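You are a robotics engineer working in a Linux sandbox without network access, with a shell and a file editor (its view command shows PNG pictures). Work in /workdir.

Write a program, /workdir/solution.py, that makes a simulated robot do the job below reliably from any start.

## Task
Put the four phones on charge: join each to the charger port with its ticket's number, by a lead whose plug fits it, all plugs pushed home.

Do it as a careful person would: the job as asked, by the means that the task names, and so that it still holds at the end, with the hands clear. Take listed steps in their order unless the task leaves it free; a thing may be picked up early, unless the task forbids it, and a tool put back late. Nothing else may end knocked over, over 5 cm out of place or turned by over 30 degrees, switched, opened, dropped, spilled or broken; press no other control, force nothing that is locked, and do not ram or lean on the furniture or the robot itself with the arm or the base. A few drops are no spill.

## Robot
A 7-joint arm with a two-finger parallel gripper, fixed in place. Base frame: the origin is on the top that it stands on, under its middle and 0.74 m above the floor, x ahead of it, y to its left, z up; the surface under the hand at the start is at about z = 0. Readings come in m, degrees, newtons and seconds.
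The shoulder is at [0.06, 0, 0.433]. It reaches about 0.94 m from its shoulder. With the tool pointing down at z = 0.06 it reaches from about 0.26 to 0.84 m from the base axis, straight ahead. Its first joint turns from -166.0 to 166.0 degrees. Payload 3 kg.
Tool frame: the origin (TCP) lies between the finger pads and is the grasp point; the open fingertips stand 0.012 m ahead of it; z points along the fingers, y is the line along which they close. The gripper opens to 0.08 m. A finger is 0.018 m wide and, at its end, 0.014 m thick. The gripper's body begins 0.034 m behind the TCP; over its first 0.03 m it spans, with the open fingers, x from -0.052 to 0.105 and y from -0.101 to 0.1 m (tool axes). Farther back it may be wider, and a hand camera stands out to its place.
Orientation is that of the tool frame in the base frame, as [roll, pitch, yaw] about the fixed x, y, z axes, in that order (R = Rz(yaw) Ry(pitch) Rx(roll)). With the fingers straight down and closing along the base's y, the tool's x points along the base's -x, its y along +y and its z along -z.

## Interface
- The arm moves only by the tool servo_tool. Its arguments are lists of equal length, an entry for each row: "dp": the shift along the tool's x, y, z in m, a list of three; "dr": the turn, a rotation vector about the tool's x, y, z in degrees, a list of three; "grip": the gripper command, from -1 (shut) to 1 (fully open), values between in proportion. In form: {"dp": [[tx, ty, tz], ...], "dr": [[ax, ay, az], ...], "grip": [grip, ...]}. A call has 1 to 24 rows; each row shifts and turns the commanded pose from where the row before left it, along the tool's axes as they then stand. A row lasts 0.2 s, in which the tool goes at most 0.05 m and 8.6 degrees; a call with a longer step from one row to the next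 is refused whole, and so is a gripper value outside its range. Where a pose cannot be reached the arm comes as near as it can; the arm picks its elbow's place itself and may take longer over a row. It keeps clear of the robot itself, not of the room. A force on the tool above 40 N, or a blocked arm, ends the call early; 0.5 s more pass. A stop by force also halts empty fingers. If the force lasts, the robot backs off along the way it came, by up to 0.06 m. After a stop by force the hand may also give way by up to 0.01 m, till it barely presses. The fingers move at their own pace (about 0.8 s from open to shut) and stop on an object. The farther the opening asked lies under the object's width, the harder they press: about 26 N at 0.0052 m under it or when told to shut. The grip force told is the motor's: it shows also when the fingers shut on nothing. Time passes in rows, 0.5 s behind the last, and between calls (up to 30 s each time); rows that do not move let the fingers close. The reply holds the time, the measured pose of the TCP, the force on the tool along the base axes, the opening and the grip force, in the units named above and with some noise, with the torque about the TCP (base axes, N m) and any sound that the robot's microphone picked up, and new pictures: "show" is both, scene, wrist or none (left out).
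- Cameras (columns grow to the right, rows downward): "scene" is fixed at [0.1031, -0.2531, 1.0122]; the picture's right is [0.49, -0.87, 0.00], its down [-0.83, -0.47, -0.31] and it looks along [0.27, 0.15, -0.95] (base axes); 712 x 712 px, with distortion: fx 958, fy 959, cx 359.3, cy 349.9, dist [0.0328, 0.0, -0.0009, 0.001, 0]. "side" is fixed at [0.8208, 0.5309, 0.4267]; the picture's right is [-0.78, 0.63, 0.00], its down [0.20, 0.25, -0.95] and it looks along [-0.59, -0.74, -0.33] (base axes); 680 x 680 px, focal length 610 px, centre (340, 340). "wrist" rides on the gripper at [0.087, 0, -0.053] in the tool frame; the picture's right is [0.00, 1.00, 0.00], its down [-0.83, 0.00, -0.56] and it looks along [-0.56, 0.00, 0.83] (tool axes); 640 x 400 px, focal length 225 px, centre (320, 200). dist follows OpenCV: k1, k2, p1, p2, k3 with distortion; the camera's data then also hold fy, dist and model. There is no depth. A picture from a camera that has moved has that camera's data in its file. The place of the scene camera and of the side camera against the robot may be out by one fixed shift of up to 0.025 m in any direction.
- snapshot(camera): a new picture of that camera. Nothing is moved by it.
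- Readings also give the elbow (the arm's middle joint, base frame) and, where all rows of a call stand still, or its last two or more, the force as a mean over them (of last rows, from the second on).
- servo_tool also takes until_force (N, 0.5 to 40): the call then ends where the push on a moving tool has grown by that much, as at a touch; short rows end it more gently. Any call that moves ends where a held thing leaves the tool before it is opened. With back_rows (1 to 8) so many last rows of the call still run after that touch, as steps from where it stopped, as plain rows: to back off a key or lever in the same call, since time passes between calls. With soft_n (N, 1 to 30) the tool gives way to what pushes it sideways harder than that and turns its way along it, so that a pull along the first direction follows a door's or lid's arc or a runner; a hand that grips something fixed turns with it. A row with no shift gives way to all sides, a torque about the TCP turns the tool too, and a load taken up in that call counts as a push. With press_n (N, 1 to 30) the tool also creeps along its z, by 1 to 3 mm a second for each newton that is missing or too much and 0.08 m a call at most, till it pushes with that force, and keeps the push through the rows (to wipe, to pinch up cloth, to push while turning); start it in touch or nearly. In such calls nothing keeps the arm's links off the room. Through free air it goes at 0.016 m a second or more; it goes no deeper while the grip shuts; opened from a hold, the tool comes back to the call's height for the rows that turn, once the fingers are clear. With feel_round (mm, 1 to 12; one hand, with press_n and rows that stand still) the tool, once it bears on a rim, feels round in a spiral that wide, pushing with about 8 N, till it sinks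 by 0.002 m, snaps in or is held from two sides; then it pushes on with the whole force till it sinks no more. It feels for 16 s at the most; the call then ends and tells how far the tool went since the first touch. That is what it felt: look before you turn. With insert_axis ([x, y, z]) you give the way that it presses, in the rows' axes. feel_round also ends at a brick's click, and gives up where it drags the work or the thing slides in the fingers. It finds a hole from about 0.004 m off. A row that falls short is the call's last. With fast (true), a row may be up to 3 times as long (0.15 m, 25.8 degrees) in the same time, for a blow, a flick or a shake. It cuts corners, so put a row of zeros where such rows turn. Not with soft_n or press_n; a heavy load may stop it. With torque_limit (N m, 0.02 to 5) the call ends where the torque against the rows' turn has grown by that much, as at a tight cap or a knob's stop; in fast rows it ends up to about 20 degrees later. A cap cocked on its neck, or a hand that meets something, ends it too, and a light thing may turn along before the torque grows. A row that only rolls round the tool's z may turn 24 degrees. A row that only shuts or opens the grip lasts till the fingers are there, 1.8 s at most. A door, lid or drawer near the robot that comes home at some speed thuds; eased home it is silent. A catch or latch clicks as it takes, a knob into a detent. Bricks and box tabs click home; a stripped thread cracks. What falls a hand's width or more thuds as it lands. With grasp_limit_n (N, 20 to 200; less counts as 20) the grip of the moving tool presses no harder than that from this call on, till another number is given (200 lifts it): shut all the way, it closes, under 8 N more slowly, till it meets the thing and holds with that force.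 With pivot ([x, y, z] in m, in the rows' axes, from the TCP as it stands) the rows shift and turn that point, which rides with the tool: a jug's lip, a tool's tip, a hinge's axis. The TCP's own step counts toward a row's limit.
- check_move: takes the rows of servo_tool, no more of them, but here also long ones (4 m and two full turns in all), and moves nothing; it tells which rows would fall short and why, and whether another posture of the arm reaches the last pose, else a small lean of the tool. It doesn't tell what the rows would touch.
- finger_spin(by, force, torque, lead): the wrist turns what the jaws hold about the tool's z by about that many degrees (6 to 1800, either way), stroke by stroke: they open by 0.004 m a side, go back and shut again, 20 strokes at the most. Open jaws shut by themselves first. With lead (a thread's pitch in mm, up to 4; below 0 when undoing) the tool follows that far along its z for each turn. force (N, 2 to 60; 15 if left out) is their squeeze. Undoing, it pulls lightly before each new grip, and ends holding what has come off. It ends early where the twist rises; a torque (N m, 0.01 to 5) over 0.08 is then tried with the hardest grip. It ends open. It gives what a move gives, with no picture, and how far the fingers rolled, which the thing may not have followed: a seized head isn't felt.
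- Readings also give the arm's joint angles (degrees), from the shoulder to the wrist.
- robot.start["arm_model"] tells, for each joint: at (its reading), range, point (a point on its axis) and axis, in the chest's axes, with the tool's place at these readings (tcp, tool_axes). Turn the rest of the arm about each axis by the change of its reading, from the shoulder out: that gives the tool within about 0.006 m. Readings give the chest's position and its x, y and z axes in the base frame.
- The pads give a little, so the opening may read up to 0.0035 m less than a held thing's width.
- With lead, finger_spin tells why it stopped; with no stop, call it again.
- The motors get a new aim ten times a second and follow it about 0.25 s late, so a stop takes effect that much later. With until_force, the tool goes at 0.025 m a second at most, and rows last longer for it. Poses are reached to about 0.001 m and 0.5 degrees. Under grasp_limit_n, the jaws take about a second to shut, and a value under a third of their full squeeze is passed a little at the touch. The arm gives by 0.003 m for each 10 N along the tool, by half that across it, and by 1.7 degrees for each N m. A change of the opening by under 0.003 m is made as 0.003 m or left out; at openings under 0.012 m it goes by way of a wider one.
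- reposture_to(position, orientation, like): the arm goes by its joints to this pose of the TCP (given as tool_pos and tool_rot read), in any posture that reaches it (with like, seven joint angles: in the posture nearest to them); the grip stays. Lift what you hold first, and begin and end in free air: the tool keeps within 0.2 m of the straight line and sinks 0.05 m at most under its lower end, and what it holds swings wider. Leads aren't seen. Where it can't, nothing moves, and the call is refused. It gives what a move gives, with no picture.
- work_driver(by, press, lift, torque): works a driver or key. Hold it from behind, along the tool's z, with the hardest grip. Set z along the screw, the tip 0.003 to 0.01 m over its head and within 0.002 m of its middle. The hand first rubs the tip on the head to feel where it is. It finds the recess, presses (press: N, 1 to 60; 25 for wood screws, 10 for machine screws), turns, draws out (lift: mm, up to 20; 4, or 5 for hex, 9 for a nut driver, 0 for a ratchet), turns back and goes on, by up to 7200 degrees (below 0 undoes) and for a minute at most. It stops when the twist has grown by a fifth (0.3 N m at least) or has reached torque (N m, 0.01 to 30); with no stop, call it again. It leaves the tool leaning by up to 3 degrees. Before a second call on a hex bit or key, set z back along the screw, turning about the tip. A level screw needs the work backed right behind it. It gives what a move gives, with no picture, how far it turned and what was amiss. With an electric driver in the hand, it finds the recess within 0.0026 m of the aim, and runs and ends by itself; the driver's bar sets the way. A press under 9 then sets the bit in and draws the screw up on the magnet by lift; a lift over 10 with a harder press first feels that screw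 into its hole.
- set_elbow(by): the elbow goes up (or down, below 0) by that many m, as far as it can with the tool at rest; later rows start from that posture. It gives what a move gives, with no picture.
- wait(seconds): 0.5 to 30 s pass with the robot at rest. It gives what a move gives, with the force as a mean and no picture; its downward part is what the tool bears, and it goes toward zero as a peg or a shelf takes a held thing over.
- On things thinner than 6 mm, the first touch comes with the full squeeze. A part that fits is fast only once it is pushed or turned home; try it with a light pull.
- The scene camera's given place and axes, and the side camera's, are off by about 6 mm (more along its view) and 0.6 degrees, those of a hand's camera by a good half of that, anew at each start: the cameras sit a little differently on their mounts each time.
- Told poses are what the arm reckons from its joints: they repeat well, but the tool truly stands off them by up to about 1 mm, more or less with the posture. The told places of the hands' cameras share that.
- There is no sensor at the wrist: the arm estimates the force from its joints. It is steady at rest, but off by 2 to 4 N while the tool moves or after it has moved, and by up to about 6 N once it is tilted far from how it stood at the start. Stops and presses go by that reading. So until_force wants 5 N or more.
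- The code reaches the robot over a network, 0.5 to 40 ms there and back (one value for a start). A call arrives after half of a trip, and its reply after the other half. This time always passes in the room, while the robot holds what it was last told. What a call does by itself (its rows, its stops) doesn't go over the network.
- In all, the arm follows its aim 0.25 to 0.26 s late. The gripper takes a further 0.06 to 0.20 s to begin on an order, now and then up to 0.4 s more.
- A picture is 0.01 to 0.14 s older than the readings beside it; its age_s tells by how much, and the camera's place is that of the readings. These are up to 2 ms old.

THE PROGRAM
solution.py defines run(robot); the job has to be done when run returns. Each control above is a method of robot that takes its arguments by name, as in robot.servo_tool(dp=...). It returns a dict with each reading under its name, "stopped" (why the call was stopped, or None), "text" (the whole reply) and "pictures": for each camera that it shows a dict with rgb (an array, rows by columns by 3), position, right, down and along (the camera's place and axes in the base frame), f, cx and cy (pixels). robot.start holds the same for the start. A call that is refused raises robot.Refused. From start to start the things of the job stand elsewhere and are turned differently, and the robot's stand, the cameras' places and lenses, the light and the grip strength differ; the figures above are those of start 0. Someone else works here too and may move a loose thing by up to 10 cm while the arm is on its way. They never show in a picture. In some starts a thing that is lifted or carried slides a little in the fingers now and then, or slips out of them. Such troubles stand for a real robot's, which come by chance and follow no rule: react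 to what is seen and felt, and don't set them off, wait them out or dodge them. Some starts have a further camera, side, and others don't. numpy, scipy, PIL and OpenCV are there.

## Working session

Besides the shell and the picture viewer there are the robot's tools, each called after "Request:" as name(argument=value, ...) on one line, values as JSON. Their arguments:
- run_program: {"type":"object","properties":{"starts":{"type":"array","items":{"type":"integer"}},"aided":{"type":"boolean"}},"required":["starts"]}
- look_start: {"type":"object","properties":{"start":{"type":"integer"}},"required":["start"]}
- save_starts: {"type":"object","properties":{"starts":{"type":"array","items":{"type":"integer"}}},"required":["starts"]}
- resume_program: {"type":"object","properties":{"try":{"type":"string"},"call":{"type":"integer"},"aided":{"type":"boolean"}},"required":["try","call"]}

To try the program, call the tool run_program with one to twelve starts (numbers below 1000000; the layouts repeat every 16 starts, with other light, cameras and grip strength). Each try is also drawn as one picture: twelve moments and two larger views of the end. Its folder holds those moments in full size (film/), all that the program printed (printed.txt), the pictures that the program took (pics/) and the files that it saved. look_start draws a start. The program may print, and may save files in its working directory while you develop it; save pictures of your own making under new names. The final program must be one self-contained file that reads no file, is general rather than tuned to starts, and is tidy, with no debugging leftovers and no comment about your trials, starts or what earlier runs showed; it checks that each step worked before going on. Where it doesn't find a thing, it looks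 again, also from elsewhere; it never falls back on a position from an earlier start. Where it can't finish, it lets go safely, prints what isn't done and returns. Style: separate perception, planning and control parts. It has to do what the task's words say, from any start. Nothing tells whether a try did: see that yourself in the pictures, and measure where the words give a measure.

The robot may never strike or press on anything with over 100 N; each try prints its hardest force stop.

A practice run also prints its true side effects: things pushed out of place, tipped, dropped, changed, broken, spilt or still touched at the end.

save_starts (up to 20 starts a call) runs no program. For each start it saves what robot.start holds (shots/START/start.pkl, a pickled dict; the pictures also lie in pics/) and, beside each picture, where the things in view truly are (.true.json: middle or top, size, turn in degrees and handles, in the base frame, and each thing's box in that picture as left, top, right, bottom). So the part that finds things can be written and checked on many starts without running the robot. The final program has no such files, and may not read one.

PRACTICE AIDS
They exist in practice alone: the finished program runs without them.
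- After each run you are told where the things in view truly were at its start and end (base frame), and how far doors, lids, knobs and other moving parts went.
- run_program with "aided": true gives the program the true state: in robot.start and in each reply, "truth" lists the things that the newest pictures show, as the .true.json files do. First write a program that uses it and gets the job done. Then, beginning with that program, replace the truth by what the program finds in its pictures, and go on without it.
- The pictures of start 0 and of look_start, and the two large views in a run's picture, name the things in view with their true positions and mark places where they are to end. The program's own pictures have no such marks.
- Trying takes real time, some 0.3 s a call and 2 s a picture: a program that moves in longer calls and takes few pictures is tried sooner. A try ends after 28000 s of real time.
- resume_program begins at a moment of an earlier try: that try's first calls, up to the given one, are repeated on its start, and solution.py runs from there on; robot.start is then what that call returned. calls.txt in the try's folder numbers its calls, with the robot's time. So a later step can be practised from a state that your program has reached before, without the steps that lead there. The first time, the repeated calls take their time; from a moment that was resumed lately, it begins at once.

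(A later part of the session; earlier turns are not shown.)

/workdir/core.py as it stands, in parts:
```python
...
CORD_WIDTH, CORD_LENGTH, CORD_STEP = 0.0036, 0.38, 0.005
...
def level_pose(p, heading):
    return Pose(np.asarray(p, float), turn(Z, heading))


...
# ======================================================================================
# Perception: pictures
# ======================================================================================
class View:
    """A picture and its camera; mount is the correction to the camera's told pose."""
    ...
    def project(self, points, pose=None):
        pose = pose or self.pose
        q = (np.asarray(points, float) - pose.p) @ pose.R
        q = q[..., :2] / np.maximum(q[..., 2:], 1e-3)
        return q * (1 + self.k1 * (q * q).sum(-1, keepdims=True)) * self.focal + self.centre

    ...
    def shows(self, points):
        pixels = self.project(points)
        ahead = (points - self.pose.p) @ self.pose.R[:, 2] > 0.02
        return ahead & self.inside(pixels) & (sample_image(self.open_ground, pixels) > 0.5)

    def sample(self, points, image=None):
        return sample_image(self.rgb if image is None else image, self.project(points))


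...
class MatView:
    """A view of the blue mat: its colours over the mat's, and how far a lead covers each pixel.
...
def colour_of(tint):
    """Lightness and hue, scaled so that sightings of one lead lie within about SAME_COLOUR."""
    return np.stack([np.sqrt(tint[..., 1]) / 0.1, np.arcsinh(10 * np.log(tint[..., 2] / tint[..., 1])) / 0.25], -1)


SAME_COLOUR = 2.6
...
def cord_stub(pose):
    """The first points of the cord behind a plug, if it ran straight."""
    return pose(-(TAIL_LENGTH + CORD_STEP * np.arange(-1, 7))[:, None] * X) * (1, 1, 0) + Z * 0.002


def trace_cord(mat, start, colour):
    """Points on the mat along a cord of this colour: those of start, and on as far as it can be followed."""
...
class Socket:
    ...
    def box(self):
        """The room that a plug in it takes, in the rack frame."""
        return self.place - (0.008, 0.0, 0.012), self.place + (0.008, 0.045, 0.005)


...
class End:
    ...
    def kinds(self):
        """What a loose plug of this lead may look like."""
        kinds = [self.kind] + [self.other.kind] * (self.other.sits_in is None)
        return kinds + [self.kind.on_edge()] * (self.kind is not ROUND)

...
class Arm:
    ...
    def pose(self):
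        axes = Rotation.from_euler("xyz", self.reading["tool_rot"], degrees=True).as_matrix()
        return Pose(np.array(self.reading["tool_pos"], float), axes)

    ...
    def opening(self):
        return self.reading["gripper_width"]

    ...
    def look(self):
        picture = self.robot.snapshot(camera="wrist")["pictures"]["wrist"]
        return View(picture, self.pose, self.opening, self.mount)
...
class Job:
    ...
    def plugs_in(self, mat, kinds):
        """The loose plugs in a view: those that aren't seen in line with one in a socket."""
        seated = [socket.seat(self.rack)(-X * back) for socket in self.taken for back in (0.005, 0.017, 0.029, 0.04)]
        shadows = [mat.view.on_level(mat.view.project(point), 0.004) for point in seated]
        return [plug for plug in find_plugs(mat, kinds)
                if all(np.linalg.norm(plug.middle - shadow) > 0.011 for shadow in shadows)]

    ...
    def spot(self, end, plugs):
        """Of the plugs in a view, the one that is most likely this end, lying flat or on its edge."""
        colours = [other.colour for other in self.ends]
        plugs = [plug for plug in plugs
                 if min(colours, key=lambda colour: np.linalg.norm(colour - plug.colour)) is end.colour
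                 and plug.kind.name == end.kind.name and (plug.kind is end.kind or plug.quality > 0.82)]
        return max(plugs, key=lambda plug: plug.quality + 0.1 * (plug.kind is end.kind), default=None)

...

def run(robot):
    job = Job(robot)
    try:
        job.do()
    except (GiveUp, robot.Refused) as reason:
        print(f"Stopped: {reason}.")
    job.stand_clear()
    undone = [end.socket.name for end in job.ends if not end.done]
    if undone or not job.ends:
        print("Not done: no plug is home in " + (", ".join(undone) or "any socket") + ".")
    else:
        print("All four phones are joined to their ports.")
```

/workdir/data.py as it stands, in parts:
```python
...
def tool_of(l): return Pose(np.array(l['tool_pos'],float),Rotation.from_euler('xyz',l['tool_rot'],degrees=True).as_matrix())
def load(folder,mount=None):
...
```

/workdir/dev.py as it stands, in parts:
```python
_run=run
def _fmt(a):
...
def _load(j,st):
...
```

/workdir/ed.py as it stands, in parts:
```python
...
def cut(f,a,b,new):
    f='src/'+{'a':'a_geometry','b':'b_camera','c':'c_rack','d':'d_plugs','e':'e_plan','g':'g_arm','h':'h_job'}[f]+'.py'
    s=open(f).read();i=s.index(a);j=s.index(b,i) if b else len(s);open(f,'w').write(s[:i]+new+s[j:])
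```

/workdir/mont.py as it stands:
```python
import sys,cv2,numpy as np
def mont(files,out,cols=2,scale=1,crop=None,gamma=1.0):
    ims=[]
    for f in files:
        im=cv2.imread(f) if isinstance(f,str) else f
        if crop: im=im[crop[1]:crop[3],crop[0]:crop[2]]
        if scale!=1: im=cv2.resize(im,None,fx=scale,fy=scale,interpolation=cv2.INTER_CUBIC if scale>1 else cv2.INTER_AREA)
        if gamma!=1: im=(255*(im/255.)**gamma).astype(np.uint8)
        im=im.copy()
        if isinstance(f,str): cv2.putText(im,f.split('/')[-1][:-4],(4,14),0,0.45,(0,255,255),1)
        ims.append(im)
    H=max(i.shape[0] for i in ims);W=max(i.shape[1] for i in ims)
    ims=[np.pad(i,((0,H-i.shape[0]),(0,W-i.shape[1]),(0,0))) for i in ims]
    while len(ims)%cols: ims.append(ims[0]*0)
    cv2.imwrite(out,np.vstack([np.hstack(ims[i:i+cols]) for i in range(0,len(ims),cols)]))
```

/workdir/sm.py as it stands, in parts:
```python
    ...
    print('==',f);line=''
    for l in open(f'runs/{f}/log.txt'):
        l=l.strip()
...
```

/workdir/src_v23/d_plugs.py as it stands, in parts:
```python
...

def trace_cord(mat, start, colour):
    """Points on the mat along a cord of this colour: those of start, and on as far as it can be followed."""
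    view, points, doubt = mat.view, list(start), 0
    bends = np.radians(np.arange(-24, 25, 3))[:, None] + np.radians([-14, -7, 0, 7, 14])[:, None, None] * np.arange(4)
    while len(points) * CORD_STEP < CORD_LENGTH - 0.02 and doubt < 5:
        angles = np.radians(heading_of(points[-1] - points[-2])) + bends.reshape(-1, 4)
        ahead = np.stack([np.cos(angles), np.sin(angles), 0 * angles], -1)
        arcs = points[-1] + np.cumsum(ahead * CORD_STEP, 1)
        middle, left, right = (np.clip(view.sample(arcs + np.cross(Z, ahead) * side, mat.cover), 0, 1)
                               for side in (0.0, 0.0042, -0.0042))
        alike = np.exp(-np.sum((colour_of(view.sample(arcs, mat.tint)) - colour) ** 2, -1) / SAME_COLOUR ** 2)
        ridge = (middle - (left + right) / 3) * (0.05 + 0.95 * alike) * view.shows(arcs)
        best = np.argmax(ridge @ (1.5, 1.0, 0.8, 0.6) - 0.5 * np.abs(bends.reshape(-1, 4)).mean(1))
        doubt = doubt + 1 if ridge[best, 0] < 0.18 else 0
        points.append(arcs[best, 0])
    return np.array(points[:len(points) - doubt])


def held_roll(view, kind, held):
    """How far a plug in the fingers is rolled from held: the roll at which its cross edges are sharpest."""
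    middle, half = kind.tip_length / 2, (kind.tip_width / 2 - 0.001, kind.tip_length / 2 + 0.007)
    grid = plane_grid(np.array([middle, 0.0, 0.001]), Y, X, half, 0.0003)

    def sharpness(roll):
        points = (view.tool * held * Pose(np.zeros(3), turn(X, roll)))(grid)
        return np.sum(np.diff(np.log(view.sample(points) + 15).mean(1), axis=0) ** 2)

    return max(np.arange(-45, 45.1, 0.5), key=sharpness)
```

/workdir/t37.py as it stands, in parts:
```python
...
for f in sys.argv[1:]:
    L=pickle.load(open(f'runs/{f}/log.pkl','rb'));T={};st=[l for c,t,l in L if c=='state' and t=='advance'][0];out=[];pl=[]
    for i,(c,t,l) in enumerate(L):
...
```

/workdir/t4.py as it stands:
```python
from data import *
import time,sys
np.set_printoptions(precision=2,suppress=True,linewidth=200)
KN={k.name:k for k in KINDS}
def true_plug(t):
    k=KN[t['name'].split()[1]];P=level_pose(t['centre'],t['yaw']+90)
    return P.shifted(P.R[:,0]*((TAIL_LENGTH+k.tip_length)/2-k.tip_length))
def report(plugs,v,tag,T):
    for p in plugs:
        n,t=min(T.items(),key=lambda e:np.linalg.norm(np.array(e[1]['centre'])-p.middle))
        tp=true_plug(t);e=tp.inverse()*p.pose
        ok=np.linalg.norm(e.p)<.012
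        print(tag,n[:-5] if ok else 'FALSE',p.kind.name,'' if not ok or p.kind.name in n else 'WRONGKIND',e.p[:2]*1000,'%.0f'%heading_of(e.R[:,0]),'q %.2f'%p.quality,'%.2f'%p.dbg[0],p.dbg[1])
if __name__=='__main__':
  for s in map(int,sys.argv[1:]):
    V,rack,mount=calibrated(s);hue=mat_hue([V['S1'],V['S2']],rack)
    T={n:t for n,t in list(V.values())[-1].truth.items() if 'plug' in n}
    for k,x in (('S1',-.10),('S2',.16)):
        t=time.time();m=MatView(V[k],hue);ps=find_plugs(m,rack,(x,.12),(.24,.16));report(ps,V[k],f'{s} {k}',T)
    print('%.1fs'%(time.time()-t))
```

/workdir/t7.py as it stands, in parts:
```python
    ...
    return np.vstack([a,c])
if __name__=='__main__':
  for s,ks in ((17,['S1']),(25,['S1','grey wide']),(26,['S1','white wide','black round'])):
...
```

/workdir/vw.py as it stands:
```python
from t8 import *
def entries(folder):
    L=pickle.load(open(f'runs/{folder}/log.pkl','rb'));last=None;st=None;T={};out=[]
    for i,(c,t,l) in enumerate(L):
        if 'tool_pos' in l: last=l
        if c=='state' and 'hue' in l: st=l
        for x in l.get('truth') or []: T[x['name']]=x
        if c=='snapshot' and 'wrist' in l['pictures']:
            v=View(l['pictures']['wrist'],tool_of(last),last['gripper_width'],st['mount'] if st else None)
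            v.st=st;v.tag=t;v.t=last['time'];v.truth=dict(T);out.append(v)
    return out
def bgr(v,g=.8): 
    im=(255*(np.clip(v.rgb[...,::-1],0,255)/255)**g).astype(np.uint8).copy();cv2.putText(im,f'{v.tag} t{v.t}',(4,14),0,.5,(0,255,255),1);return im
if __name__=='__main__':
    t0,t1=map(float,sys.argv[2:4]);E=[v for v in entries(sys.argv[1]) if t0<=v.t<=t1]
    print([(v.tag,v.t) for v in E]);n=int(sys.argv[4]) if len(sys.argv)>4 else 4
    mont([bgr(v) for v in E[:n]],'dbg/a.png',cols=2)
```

View /workdir/dbg/a.png

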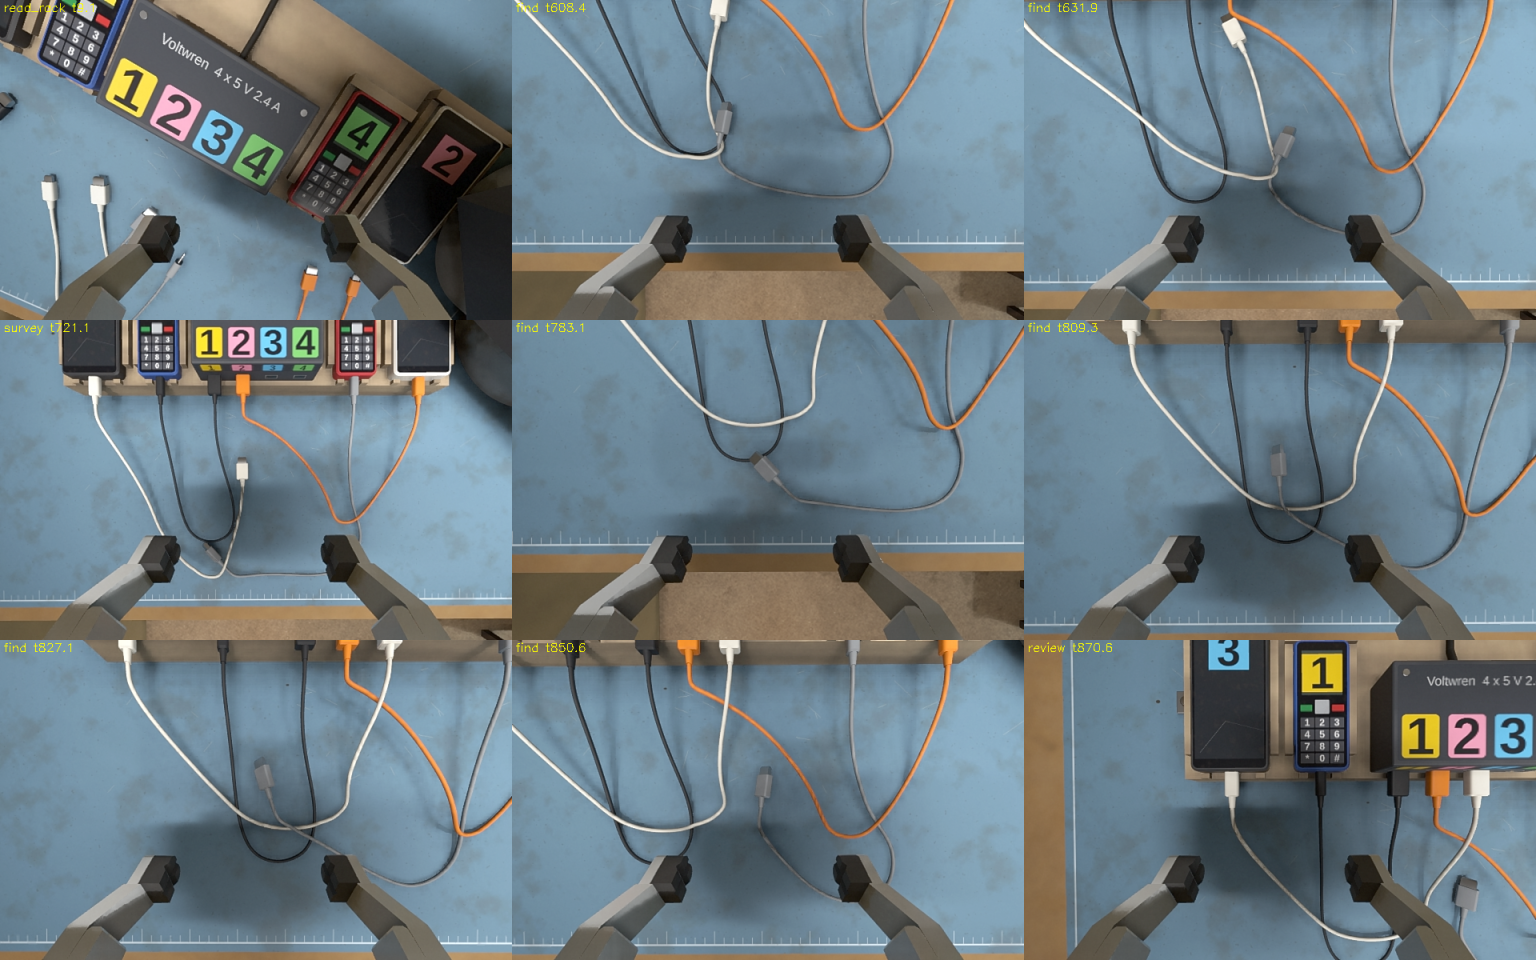

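```bash
cd /workdir && export OMP_NUM_THREADS=1 && python3 - <<'E'
from vw import *
E=entries('024_start96')
print([(round(v.t),v.tag) if hasattr(v,'tag') else round(v.t) for v in E][:30])
def crop(t,box,s=2):
    v=min(E,key=lambda v:abs(v.t-t));im=bgr(v)[box[1]:box[3],box[0]:box[2]]
    return cv2.resize(im,None,fx=s,fy=s,interpolation=cv2.INTER_CUBIC)
mont([crop(t,(170,60,470,400),1.7) for t in (17,19,21,60,211,303)],'dbg/a.png',cols=3)
E
```

```text
[(4, 'find_rack'), (4, 'read_rack'), (6, 'read_rack'), (9, 'read_rack'), (11, 'read_rack'), (14, 'read_rack'), (17, 'find_leads'), (19, 'find_leads'), (31, 'find'), (46, 'carry'), (46, 'carry'), (60, 'survey'), (70, 'find'), (83, 'carry'), (84, 'carry'), (98, 'survey'), (106, 'find'), (109, 'tow'), (111, 'find'), (115, 'tow'), (118, 'find'), (122, 'tow'), (124, 'find'), (145, 'find'), (157, 'carry'), (158, 'carry'), (173, 'survey'), (180, 'find'), (184, 'tow'), (186, 'find')]
```

View /workdir/dbg/a.png

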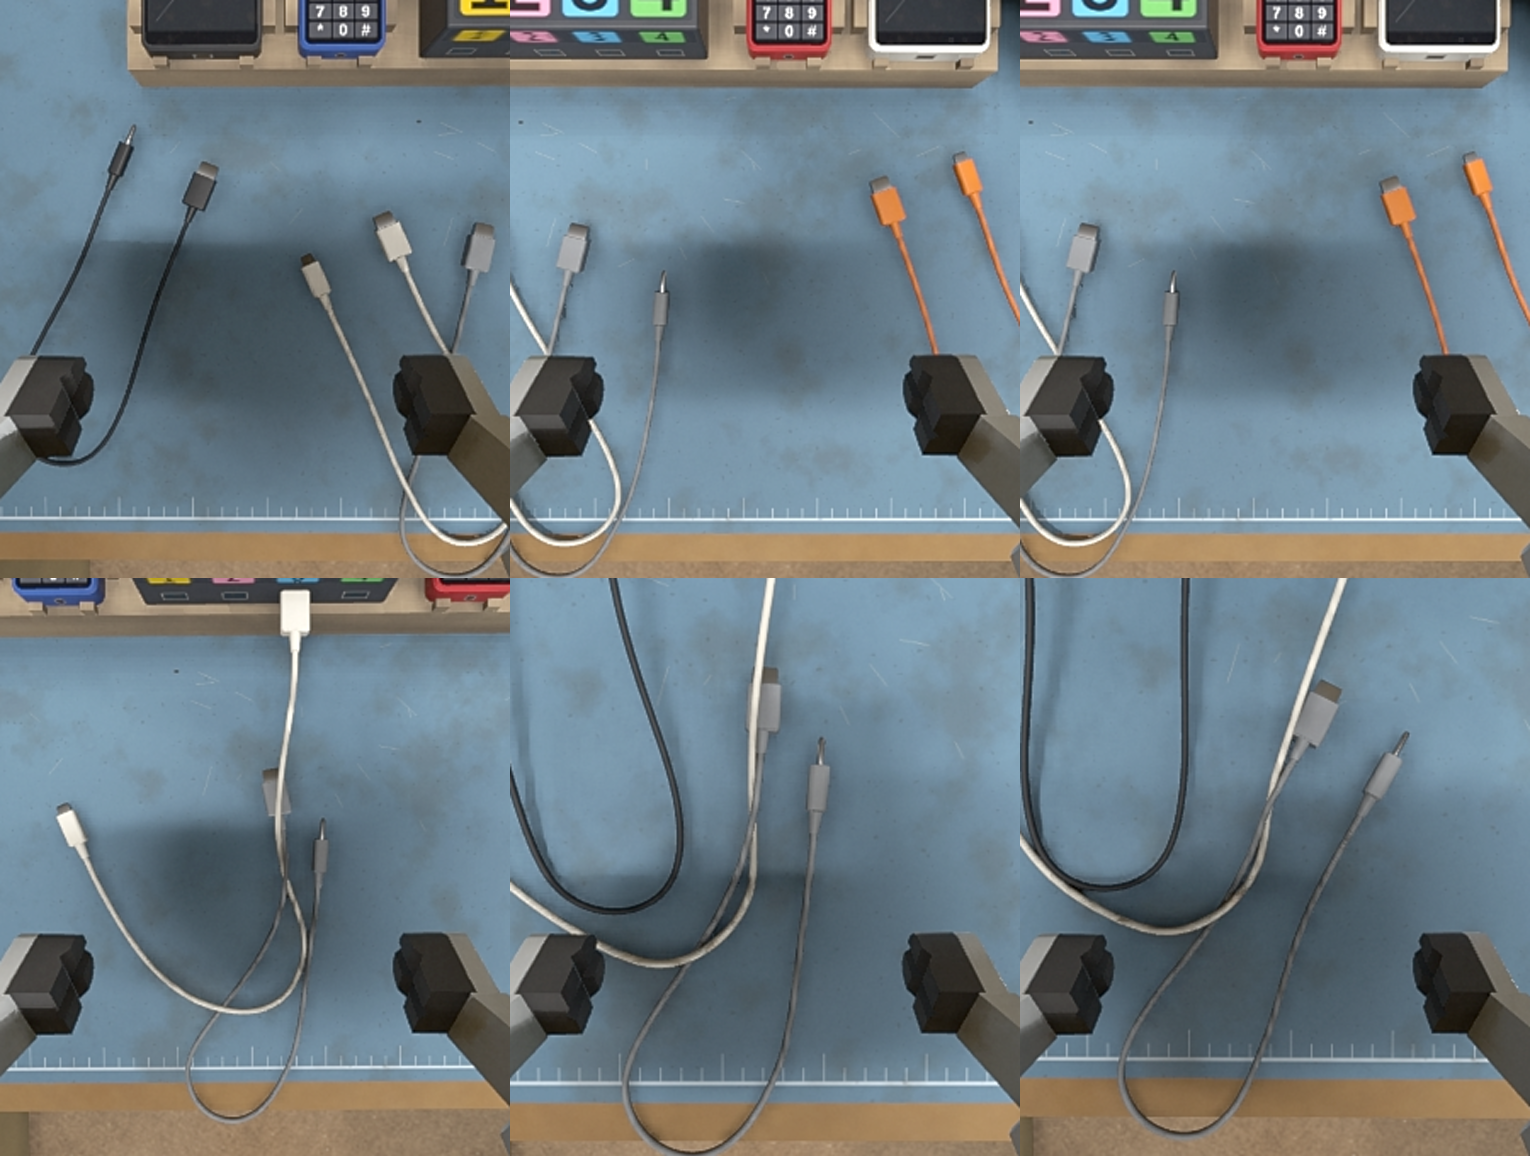

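```bash
cd /workdir && export OMP_NUM_THREADS=1 && cat > t38.py <<'E'
# replay tows: draw trace and pinch.  t38.py FOLDER t t t
import sys,pickle
from core import *
from t7 import tool_of
from mont import mont
exec(open('dev.py').read().split('def run(robot)')[0].replace('_run=run',''))
class J(Job):
    def __init__(s): pass
def tows(f):
    L=pickle.load(open(f'runs/{f}/log.pkl','rb'));st=None;txt=open(f'runs/{f}/log.txt').read()
    import re
    T=[(int(m[5]),m[1],eval(m[2]),float(m[3]),m[4]) for m in re.finditer(r'>> tow \[End\(\w+,(\[.*?\])\),Plug\(\w+,(\[.*?\]),(-?\d+),q[\d.]+\),(.*?)\] call (\d+)',txt)]
    k=-1;prev=None
    for i,(c,t,l) in enumerate(L):
        if 'tool_pos' in l:last=l
        if c=='state' and t=='advance': st=l
        if c=='snapshot':
            if t=='tow':
                if prev!='tow' or 0: k+=1;views=[]
                j=J();j.arm=J();_load(j,st)
                v=View(l['pictures']['wrist'],tool_of(last),last['gripper_width'],st['mount']);v.t=last['time'];v.truth=l.get('truth') or last.get('truth')
                col=np.array(eval(T[k][1]));e=min(j.ends,key=lambda e:np.linalg.norm(e.colour-col))
                pose=level_pose(T[k][2],T[k][3])*level_pose(X*0.011,0)
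                yield j,e,pose,v,prev!='tow'
            prev=t
if __name__=='__main__':
    ims=[];ts=list(map(float,sys.argv[2:]))
    for j,e,pose,v,first in tows(sys.argv[1]):
        if not first or (ts and min(abs(v.t-t) for t in ts)>3): continue
        mat=MatView(v,j.rack,j.hue,e.colour,[o.colour for o in j.ends]);cord=trace_cord(mat,cord_stub(pose)[:2],e.colour)
        s=3;box=(200,70,440,350)
        def crop(a): return cv2.resize(np.clip(a,0,255).astype(np.uint8)[box[1]:box[3],box[0]:box[2]],None,fx=s,fy=s,interpolation=cv2.INTER_CUBIC)
        im=crop(v.rgb[...,::-1]*1.3)
        for k,p in enumerate(v.project(cord)): cv2.circle(im,tuple(((p-box[:2]+.5)*s).astype(int).tolist()),2,(0,0,255),-1)
        im2=crop(np.dstack([np.clip(mat.cover,0,1)*120,np.clip(colour_of(mat.tint)[...,0]-9,0,6)*42,mat.foreign*200]))
        ims+=[im,im2];print(v.t,e.colour,[o.colour for o in j.ends[::2]])
        print(np.round(colour_of(v.sample(cord,mat.tint))[:24].T,1))
    mont([cv2.resize(i,None,fx=.6,fy=.6,interpolation=cv2.INTER_AREA) for i in ims],'dbg/a.png',cols=4)
E
python3 t38.py 024_start96 211 310
```

```text
211.1 [11.17 -4.26] [array([11.17, -4.26], dtype=float32), array([13.92, -6.26], dtype=float32), array([ 7.03, -4.46], dtype=float32), array([ 10.32, -12.  ], dtype=float32)]
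[[11.3 10.4 10.6 10.4 10.8 11.1 10.8 10.6 10.7 11.5 12.2 12.3 12.9 10.5 10.4 12.8 11.9 11.7 12.1 12.7 12.  11.4 11.7 11.6]
 [-4.4 -4.5 -4.4 -4.9 -5.  -4.8 -4.4 -3.9 -5.  -5.4 -5.4 -5.3 -5.3 -5.7 -5.9 -5.8 -6.  -6.3 -5.9 -6.2 -6.6 -6.5 -6.3 -6.3]]
308.9 [11.17 -4.26] [array([11.17, -4.26], dtype=float32), array([13.92, -6.26], dtype=float32), array([ 7.03, -4.46], dtype=float32), array([ 10.32, -12.  ], dtype=float32)]
[[11.6 10.5 11.1 11.5 10.4 10.6 10.8 11.2 11.5 10.9 11.  10.7 10.4 10.9  4.7 10.5 10.7 11.1 10.9 10.8 11.3  9.9 11.3 11.5]
 [-4.4 -4.3 -4.4 -4.6 -4.7 -4.6 -4.4 -5.1 -5.7 -4.4 -4.  -3.8 -4.2 -3.9 -7.2 -6.5 -6.7 -6.6 -5.7 -5.9 -5.9 -6.  -6.1 -6.1]]
```

View /workdir/dbg/a.png

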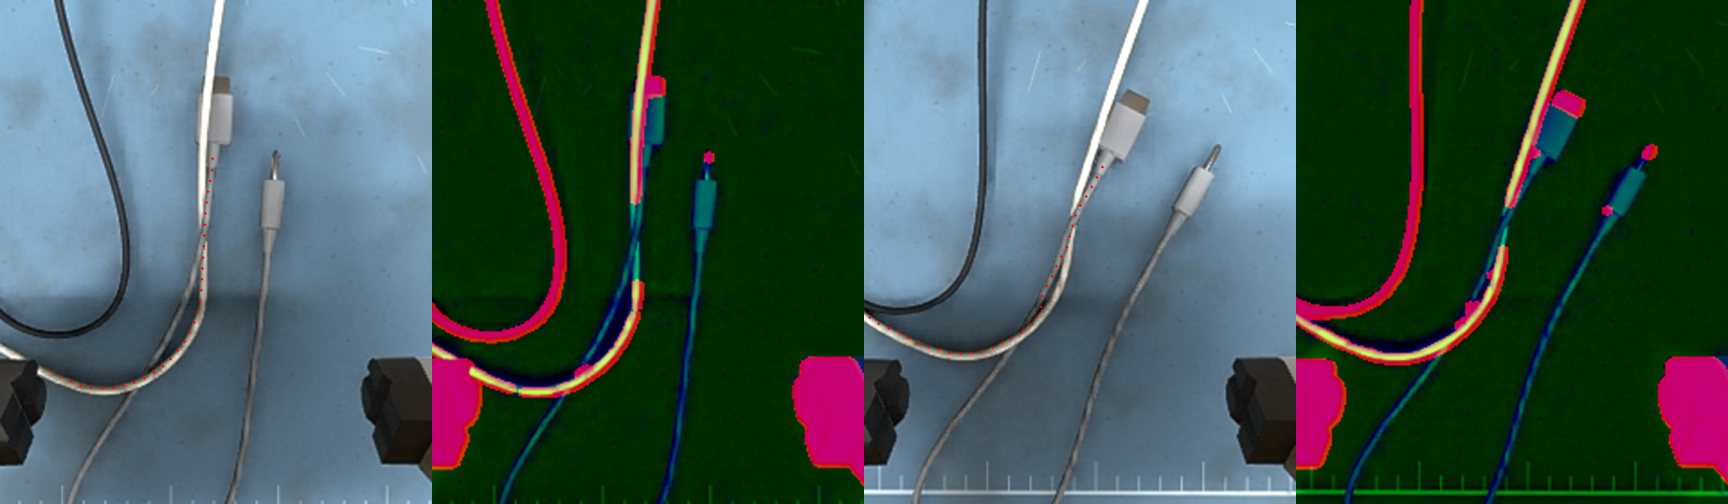

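```bash
cd /workdir && export OMP_NUM_THREADS=1 && grep -n -B3 -A8 'tow pop\| tow .*pop' runs/024_start96/log.txt | cut -c1-170 | grep -v find | head -30; cat > t39.py <<'E'
from t38 import *
import glob,time
def trace2(mat, start, colour):
    view, bends = mat.view, np.radians(np.arange(-24, 25, 4))
    paths, scores, best, best_score = np.array([start]), np.zeros(1), start, 0.0
    while paths.shape[1] * CORD_STEP < CORD_LENGTH - 0.02 and scores[0] > best_score - 1.0:
        last = paths[:, -1] - paths[:, -2]
        angles = np.arctan2(last[:, 1:2], last[:, :1]) + bends
        ahead = np.stack([np.cos(angles), np.sin(angles), 0 * angles], -1)
        points = paths[:, -1:] + ahead * CORD_STEP
        middle, left, right = (np.clip(view.sample(points + np.cross(Z, ahead) * side, mat.cover), 0, 1)
                               for side in (0.0, 0.0042, -0.0042))
        alike = np.exp(-np.sum((colour_of(view.sample(points, mat.tint)) - colour) ** 2, -1) / SAME_COLOUR ** 2)
        hidden = view.sample(points, mat.foreign) * middle
        ridge = (middle - (left + right) / 3) * (0.05 + 0.95 * alike)
        gain = (ridge * (1 - hidden) + 0.15 * hidden) * view.shows(points) - 0.22 - 2.5 * bends ** 2
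        totals = (scores[:, None] + gain).ravel()
        order = np.argsort(-totals)
        cells = np.round(np.dstack([points[..., :2] / 0.0012, angles / 0.1])).reshape(-1, 3)
        kept = order[np.sort(np.unique(cells[order], axis=0, return_index=True)[1])[:250]]
        paths, scores = np.hstack([paths[kept // len(bends)], points.reshape(-1, 1, 3)[kept]]), totals[kept]
        if scores[0] > best_score:
            best, best_score = paths[0], scores[0]
    return best
if __name__=='__main__':
    ims=[];n=0
    for f in sys.argv[1:]:
      last=None
      for j,e,pose,v,first in tows(f):
        if not first: continue
        if last is not None and np.linalg.norm(last-pose.p)<0.004: continue
        last=pose.p
        mat=MatView(v,j.rack,j.hue,e.colour,[o.colour for o in j.ends]);cord=trace_cord(mat,cord_stub(pose)[:2],e.colour)
        t0=time.time();c2=trace2(mat,cord_stub(pose)[:2],e.colour);dt=time.time()-t0
        m=min(len(cord),len(c2));same=np.linalg.norm(cord[:m]-c2[:m],axis=1).max()<0.003 and (abs(len(cord)-len(c2))<4 or m>22);n+=1
        if same: continue
        s=1.2;box=(160,60,480,400)
        im=cv2.resize(np.clip(v.rgb[...,::-1]*1.3,0,255).astype(np.uint8)[box[1]:box[3],box[0]:box[2]],None,fx=s,fy=s,interpolation=cv2.INTER_CUBIC)
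        for c,col in((cord,(0,0,255)),(c2,(0,255,0))):
            for k,p in enumerate(v.project(c)): cv2.circle(im,tuple(((p-box[:2]+.5)*s).astype(int).tolist()),1,col,-1)
        cv2.putText(im,f'{f} {v.t:.0f} {len(cord)} {len(c2)} {dt:.2f}s',(2,12),0,.45,(0,255,255));ims.append(im)
    print(n,len(ims));mont(ims[:12],'dbg/a.png',cols=4)
E
python3 t39.py $(cd runs; grep -l '>> tow' 01[68]_*/log.txt 02[234]_*/log.txt | cut -d/ -f1)
```

```text
183-179 take t 217.9 [0.4544, -0.0893, 0.0133] [179.8, -6.1, -138.2] F [-1.2, 1.5, 0.8] w 0.0137  
184-180 take t 218.9 [0.4539, -0.0885, 0.0135] [179.8, -6.1, -138.2] F [-1.4, 1.2, 0.8] w 0.0025  
185-<< take [End(wide,[11, -4]),Grip(lean 6,h-138,along 8,cost 1.0),0.0005] = 0.0002
186:182 tow t 221.8 [0.5208, -0.148, 0.0203] [-179.8, -5.8, -138.2] F [-0.6, 0.5, 0.0] w 0.0025 pop 
187-183 tow t 223.5 [0.5209, -0.1479, 0.0202] [-179.7, -5.8, -138.2] F [-0.4, 0.4, 0.0] w 0.0446  
188-185 tow t 225.4 [0.5208, -0.1482, 0.2096] [-179.8, -5.8, -138.2] F [-1.0, 0.7, 0.1] w 0.0446  
189-187 review t 227.1 [0.3987, -0.1868, 0.1082] [-180.0, -33.9, -135.0] F [-2.0, 0.3, -1.3] w 0.0799  
190-188 review snapshot
191-190 review t 228.9 [0.4937, -0.2813, 0.1077] [180.0, -34.1, -134.7] F [-2.9, 0.6, -1.1] w 0.0799  
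192-191 review snapshot
193-193 review t 230.4 [0.4126, -0.2141, 0.1073] [180.0, -34.1, -134.7] F [-1.9, 0.1, -0.5] w 0.0799  
194-194 review snapshot
--
271-268 take t 316.0 [0.4742, -0.1065, 0.0132] [180.0, -6.0, -152.3] F [-0.9, 0.2, 0.4] w 0.014  
272-269 take t 316.9 [0.4742, -0.1065, 0.0132] [180.0, -6.0, -152.3] F [-0.6, 0.2, 0.2] w 0.0025  
273-<< take [End(wide,[11, -4]),Grip(lean 6,h-152,along 6,cost 2.4),0.0005] = 0.0000
274:271 tow t 319.9 [0.5275, -0.1884, 0.02] [180.0, -6.0, -152.3] F [-0.7, 0.7, -1.2] w 0.0025 pop 
275-272 tow t 321.0 [0.5271, -0.1878, 0.0194] [180.0, -6.0, -152.3] F [-0.9, 0.4, -0.9] w 0.0443  
276-274 tow t 322.9 [0.5268, -0.1879, 0.2098] [180.0, -6.0, -152.3] F [-0.4, -0.3, 0.1] w 0.0443  
277-275 untwist t 325.0 [0.4365, -0.1708, 0.2604] [-180.0, -9.9, -134.7] F [-1.0, 0.4, 0.2] w 0.0443  
278-<< untwist  = None
279-277 review t 326.5 [0.3979, -0.1863, 0.1069] [-179.7, -33.9, -135.3] F [-3.1, 1.7, -0.9] w 0.0799  
280-278 review snapshot
281-280 review t 328.3 [0.4929, -0.2816, 0.1071] [179.7, -34.3, -134.6] F [-2.0, 0.7, -0.9] w 0.0799  
282-281 review snapshotTraceback (most recent call last):
  File "/workdir/t39.py", line 29, in <module>
    for j,e,pose,v,first in tows(f):
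                            ~~~~^^^
  File "/workdir/t38.py", line 22, in tows
    col=np.array(eval(T[k][1]));e=min(j.ends,key=lambda e:np.linalg.norm(e.colour-col))
                      ~^^^
IndexError: list index out of range
```

View /workdir/dbg/a.png

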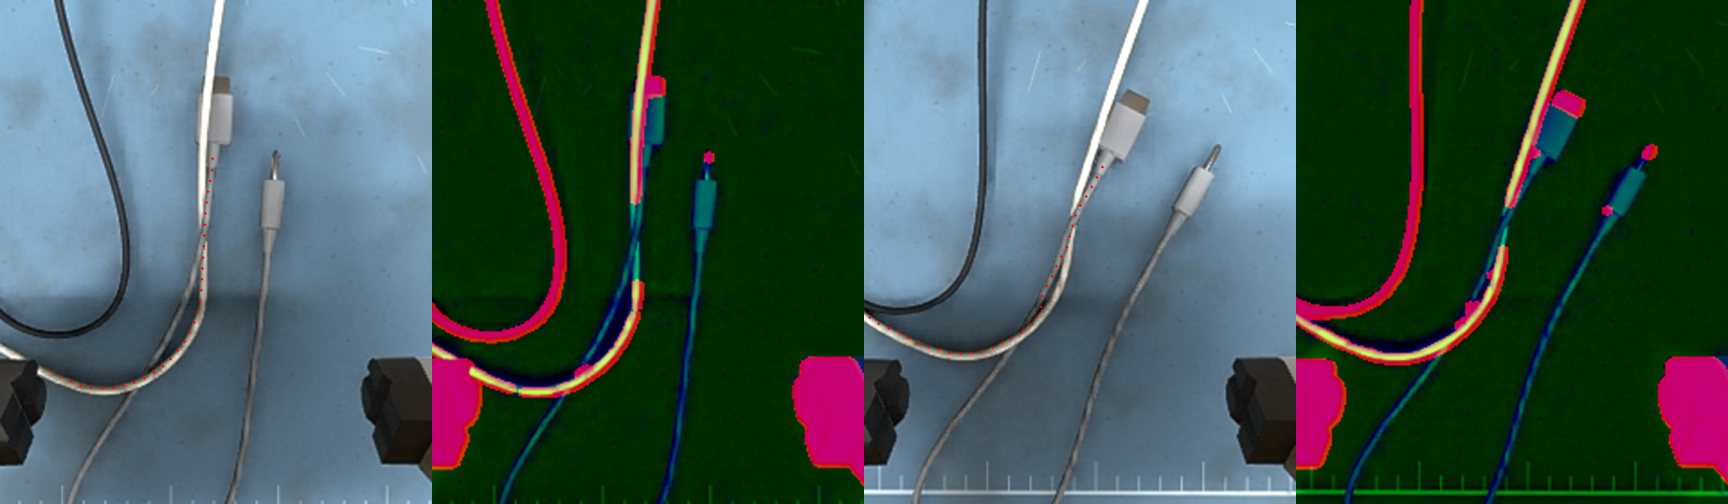

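```bash
cd /workdir && export OMP_NUM_THREADS=1 && grep -h '>> tow' runs/018_*/log.txt | head -2 | cut -c1-150; sed -i 's/q\[\\d.\]+\\),(\.\*?)\\\] call/q[\\d.]+\\),?(.*?)\\] call/' t38.py && python3 - <<'E'
import re
s=open('t38.py').read()
s=s.replace("                j=J();j.arm=J();_load(j,st)\n","                if k>=len(T): return\n                j=J();j.arm=J();_load(j,st)\n")
open('t38.py','w').write(s)
import glob
for f in sorted(glob.glob('runs/0[12][0-9]_start*/log.txt')):
    if int(f.split('/')[1][:3])<16: continue
    L=open(f).read().split('\n');o=[]
    for i,l in enumerate(L):
        m=re.match(r'<< take .*along (\d+).*= (0.*)',l)
        if m: o.append(m[1]+':'+re.search(r' w ([\d.]+)',L[i-1])[1][3:])
    if o: print(f.split('/')[1],*o)
E
python3 t39.py $(cd runs; grep -l '>> tow' 01[68]_*/log.txt 02[234]_*/log.txt | cut -d/ -f1)
```

```text
>> tow [End(round,[11, -4]),Plug(round,[0.4186, -0.0831, 0.004],-140,q0.96),1] call 91 t 105.5
>> tow [End(round,[11, -4]),Plug(round,[0.4187, -0.0829, 0.004],-140,q0.96),1] call 97 t 109.8
016_start67 6:02 16:022
016_start69 30:02 2:034 22:02
018_start64 30:021 10:024 22:018 10:018 10:018
018_start65 6:02 10:018
018_start77 8:022
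51 7Traceback (most recent call last):
  File "<stdin>", line 11, in <module>
TypeError: 'NoneType' object is not subscriptable
```

View /workdir/dbg/a.png

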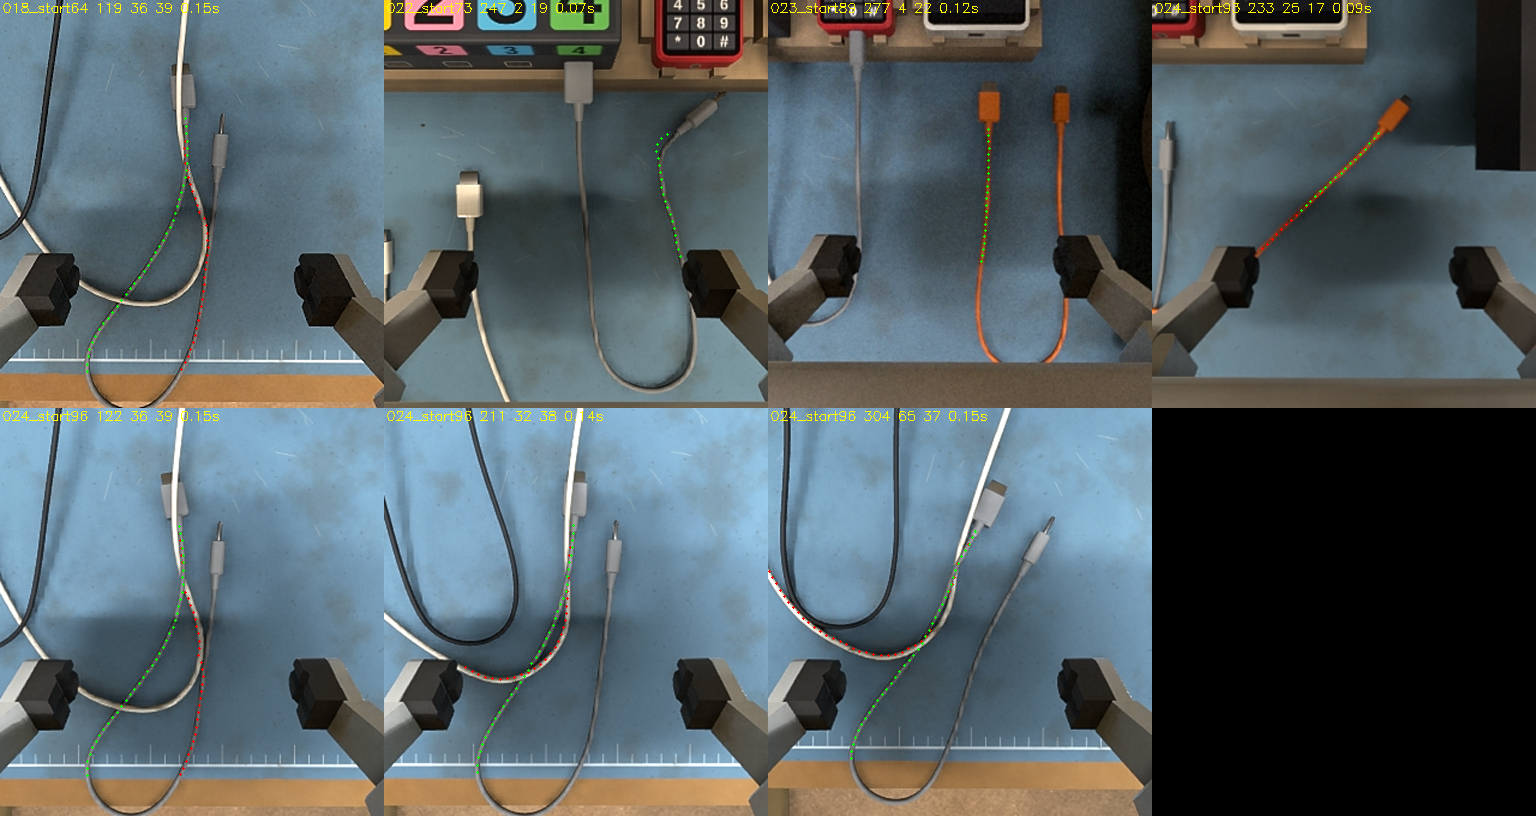

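```bash
cd /workdir && export OMP_NUM_THREADS=1 && python3 - <<'E'
from ed import *
cut('d','def trace_cord','def held_roll','''def trace_cord(mat, start, colour):
    """Points on the mat along a cord of this colour: those of start, and on as far as it can be followed.

    Many paths are grown side by side, so that the right one gets past other cords that hide it.
    """
    view, bends = mat.view, np.radians(np.arange(-24, 25, 4))
    paths, scores, best, best_score = np.array([start]), np.zeros(1), start, 0.0
    while paths.shape[1] * CORD_STEP < CORD_LENGTH - 0.02 and scores[0] > best_score - 1.0:
        last = paths[:, -1] - paths[:, -2]
        angles = np.arctan2(last[:, 1:2], last[:, :1]) + bends
        ahead = np.stack([np.cos(angles), np.sin(angles), 0 * angles], -1)
        points = paths[:, -1:] + ahead * CORD_STEP
        middle, left, right = (np.clip(view.sample(points + np.cross(Z, ahead) * side, mat.cover), 0, 1)
                               for side in (0.0, 0.0042, -0.0042))
        alike = np.exp(-np.sum((colour_of(view.sample(points, mat.tint)) - colour) ** 2, -1) / SAME_COLOUR ** 2)
        hidden = view.sample(points, mat.foreign) * middle
        ridge = (middle - (left + right) / 3) * (0.4 + 0.6 * alike) * (1 - hidden) + 0.15 * hidden
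        totals = (scores[:, None] + ridge * view.shows(points) - 0.22 - 2.5 * bends ** 2).ravel()
        order = np.argsort(-totals)
        cells = np.round(np.dstack([points[..., :2] / 0.0012, angles / 0.1])).reshape(-1, 3)
        kept = order[np.sort(np.unique(cells[order], axis=0, return_index=True)[1])[:250]]
        paths, scores = np.hstack([paths[kept // len(bends)], points.reshape(-1, 1, 3)[kept]]), totals[kept]
        if scores[0] > best_score:
            best, best_score = paths[0], scores[0]
    return best


''')
E
python3 build.py devlog.py dev.py
cat > t40.py <<'E'
# old vs new trace on all find views
from t38 import *
import re
src=open('src_v23/d_plugs.py').read();exec(src[src.index('def trace_cord'):src.index('def held_roll')].replace('def trace_cord','def trace_old'))
def finds(f):
    L=pickle.load(open(f'runs/{f}/log.pkl','rb'));st=None
    for i,(c,t,l) in enumerate(L):
        if 'tool_pos' in l:last=l
        if c=='state' and t=='advance': st=l
        if c=='snapshot' and t=='find':
            j=J();j.arm=J();_load(j,st);e=j.ends[st['end']];v=View(l['pictures']['wrist'],tool_of(last),last['gripper_width'],st['mount']);v.t=last['time']
            mat=MatView(v,j.rack,j.hue,e.colour,[o.colour for o in j.ends]);p=j.spot(e,j.plugs_in(mat,e.kinds()))
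            if p: yield j,e,p,mat
if __name__=='__main__':
  ims=[];n=0
  for f in sys.argv[1:]:
    for j,e,p,mat in finds(f):
        v=mat.view;cord=trace_old(mat,cord_stub(p.pose)[:2],e.colour);c2=trace_cord(mat,cord_stub(p.pose)[:2],e.colour)
        m=min(len(cord),len(c2));same=np.linalg.norm(cord[:m]-c2[:m],axis=1).max()<0.004 and (abs(len(cord)-len(c2))<5 or m>30);n+=1
        if same: continue
        s=.8;box=(160,60,480,400)
        im=cv2.resize(np.clip(v.rgb[...,::-1]*1.3,0,255).astype(np.uint8)[box[1]:box[3],box[0]:box[2]],None,fx=s,fy=s,interpolation=cv2.INTER_AREA)
        for c,col in((cord,(0,0,255)),(c2,(0,255,0))):
            for k,q in enumerate(v.project(c)): cv2.circle(im,tuple(((q-box[:2]+.5)*s).astype(int).tolist()),1,col,-1)
        cv2.putText(im,f'{f[-2:]} {v.t:.0f} {len(cord)} {len(c2)}',(2,12),0,.45,(0,255,255));ims.append(im)
  print(n,len(ims));mont(ims[:24],'dbg/a.png',cols=6)
E
python3 t40.py 024_start9{1,3,4,5,6,7,8} 023_start{86,89,90}
```

```text
Traceback (most recent call last):
  File "/workdir/t40.py", line 17, in <module>
    for j,e,p,mat in finds(f):
                     ~~~~~^^^
  File "/workdir/t40.py", line 11, in finds
    j=J();j.arm=J();_load(j,st);e=j.ends[st['end']];v=View(l['pictures']['wrist'],tool_of(last),last['gripper_width'],st['mount']);v.t=last['time']
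                    ^^^^^
NameError: name '_load' is not defined. Did you mean: 'float'?
```

View /workdir/dbg/a.png

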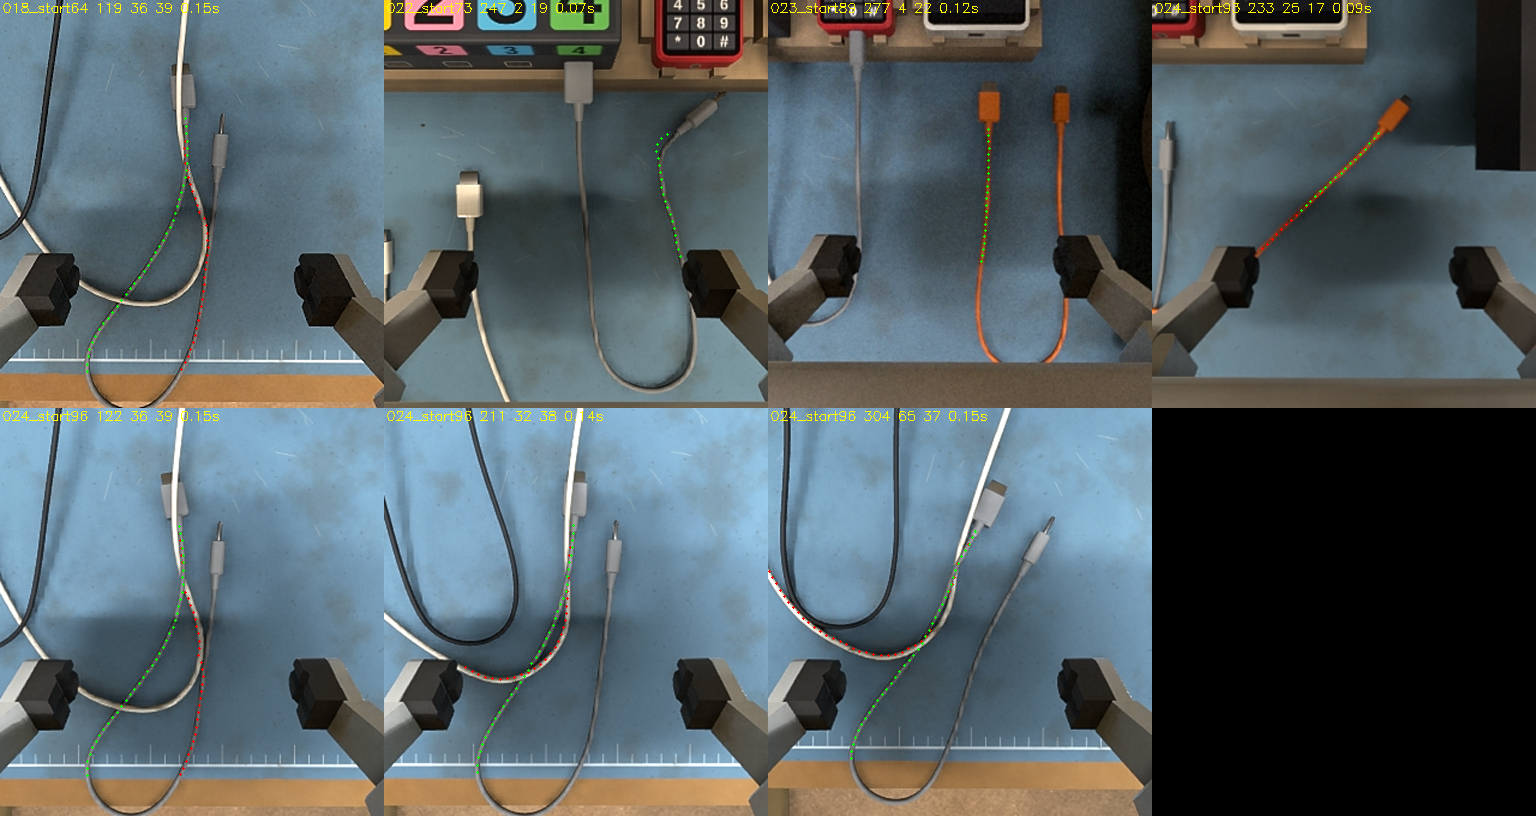

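```bash
cd /workdir && export OMP_NUM_THREADS=1 && sed -i 's/^from t38 import \*/from t38 import *\nfrom t38 import _load,_fmt/' t40.py && python3 t40.py 024_start9{1,3,4,5,6,7,8} 023_start{86,89,90}
```

```text
177 15
```

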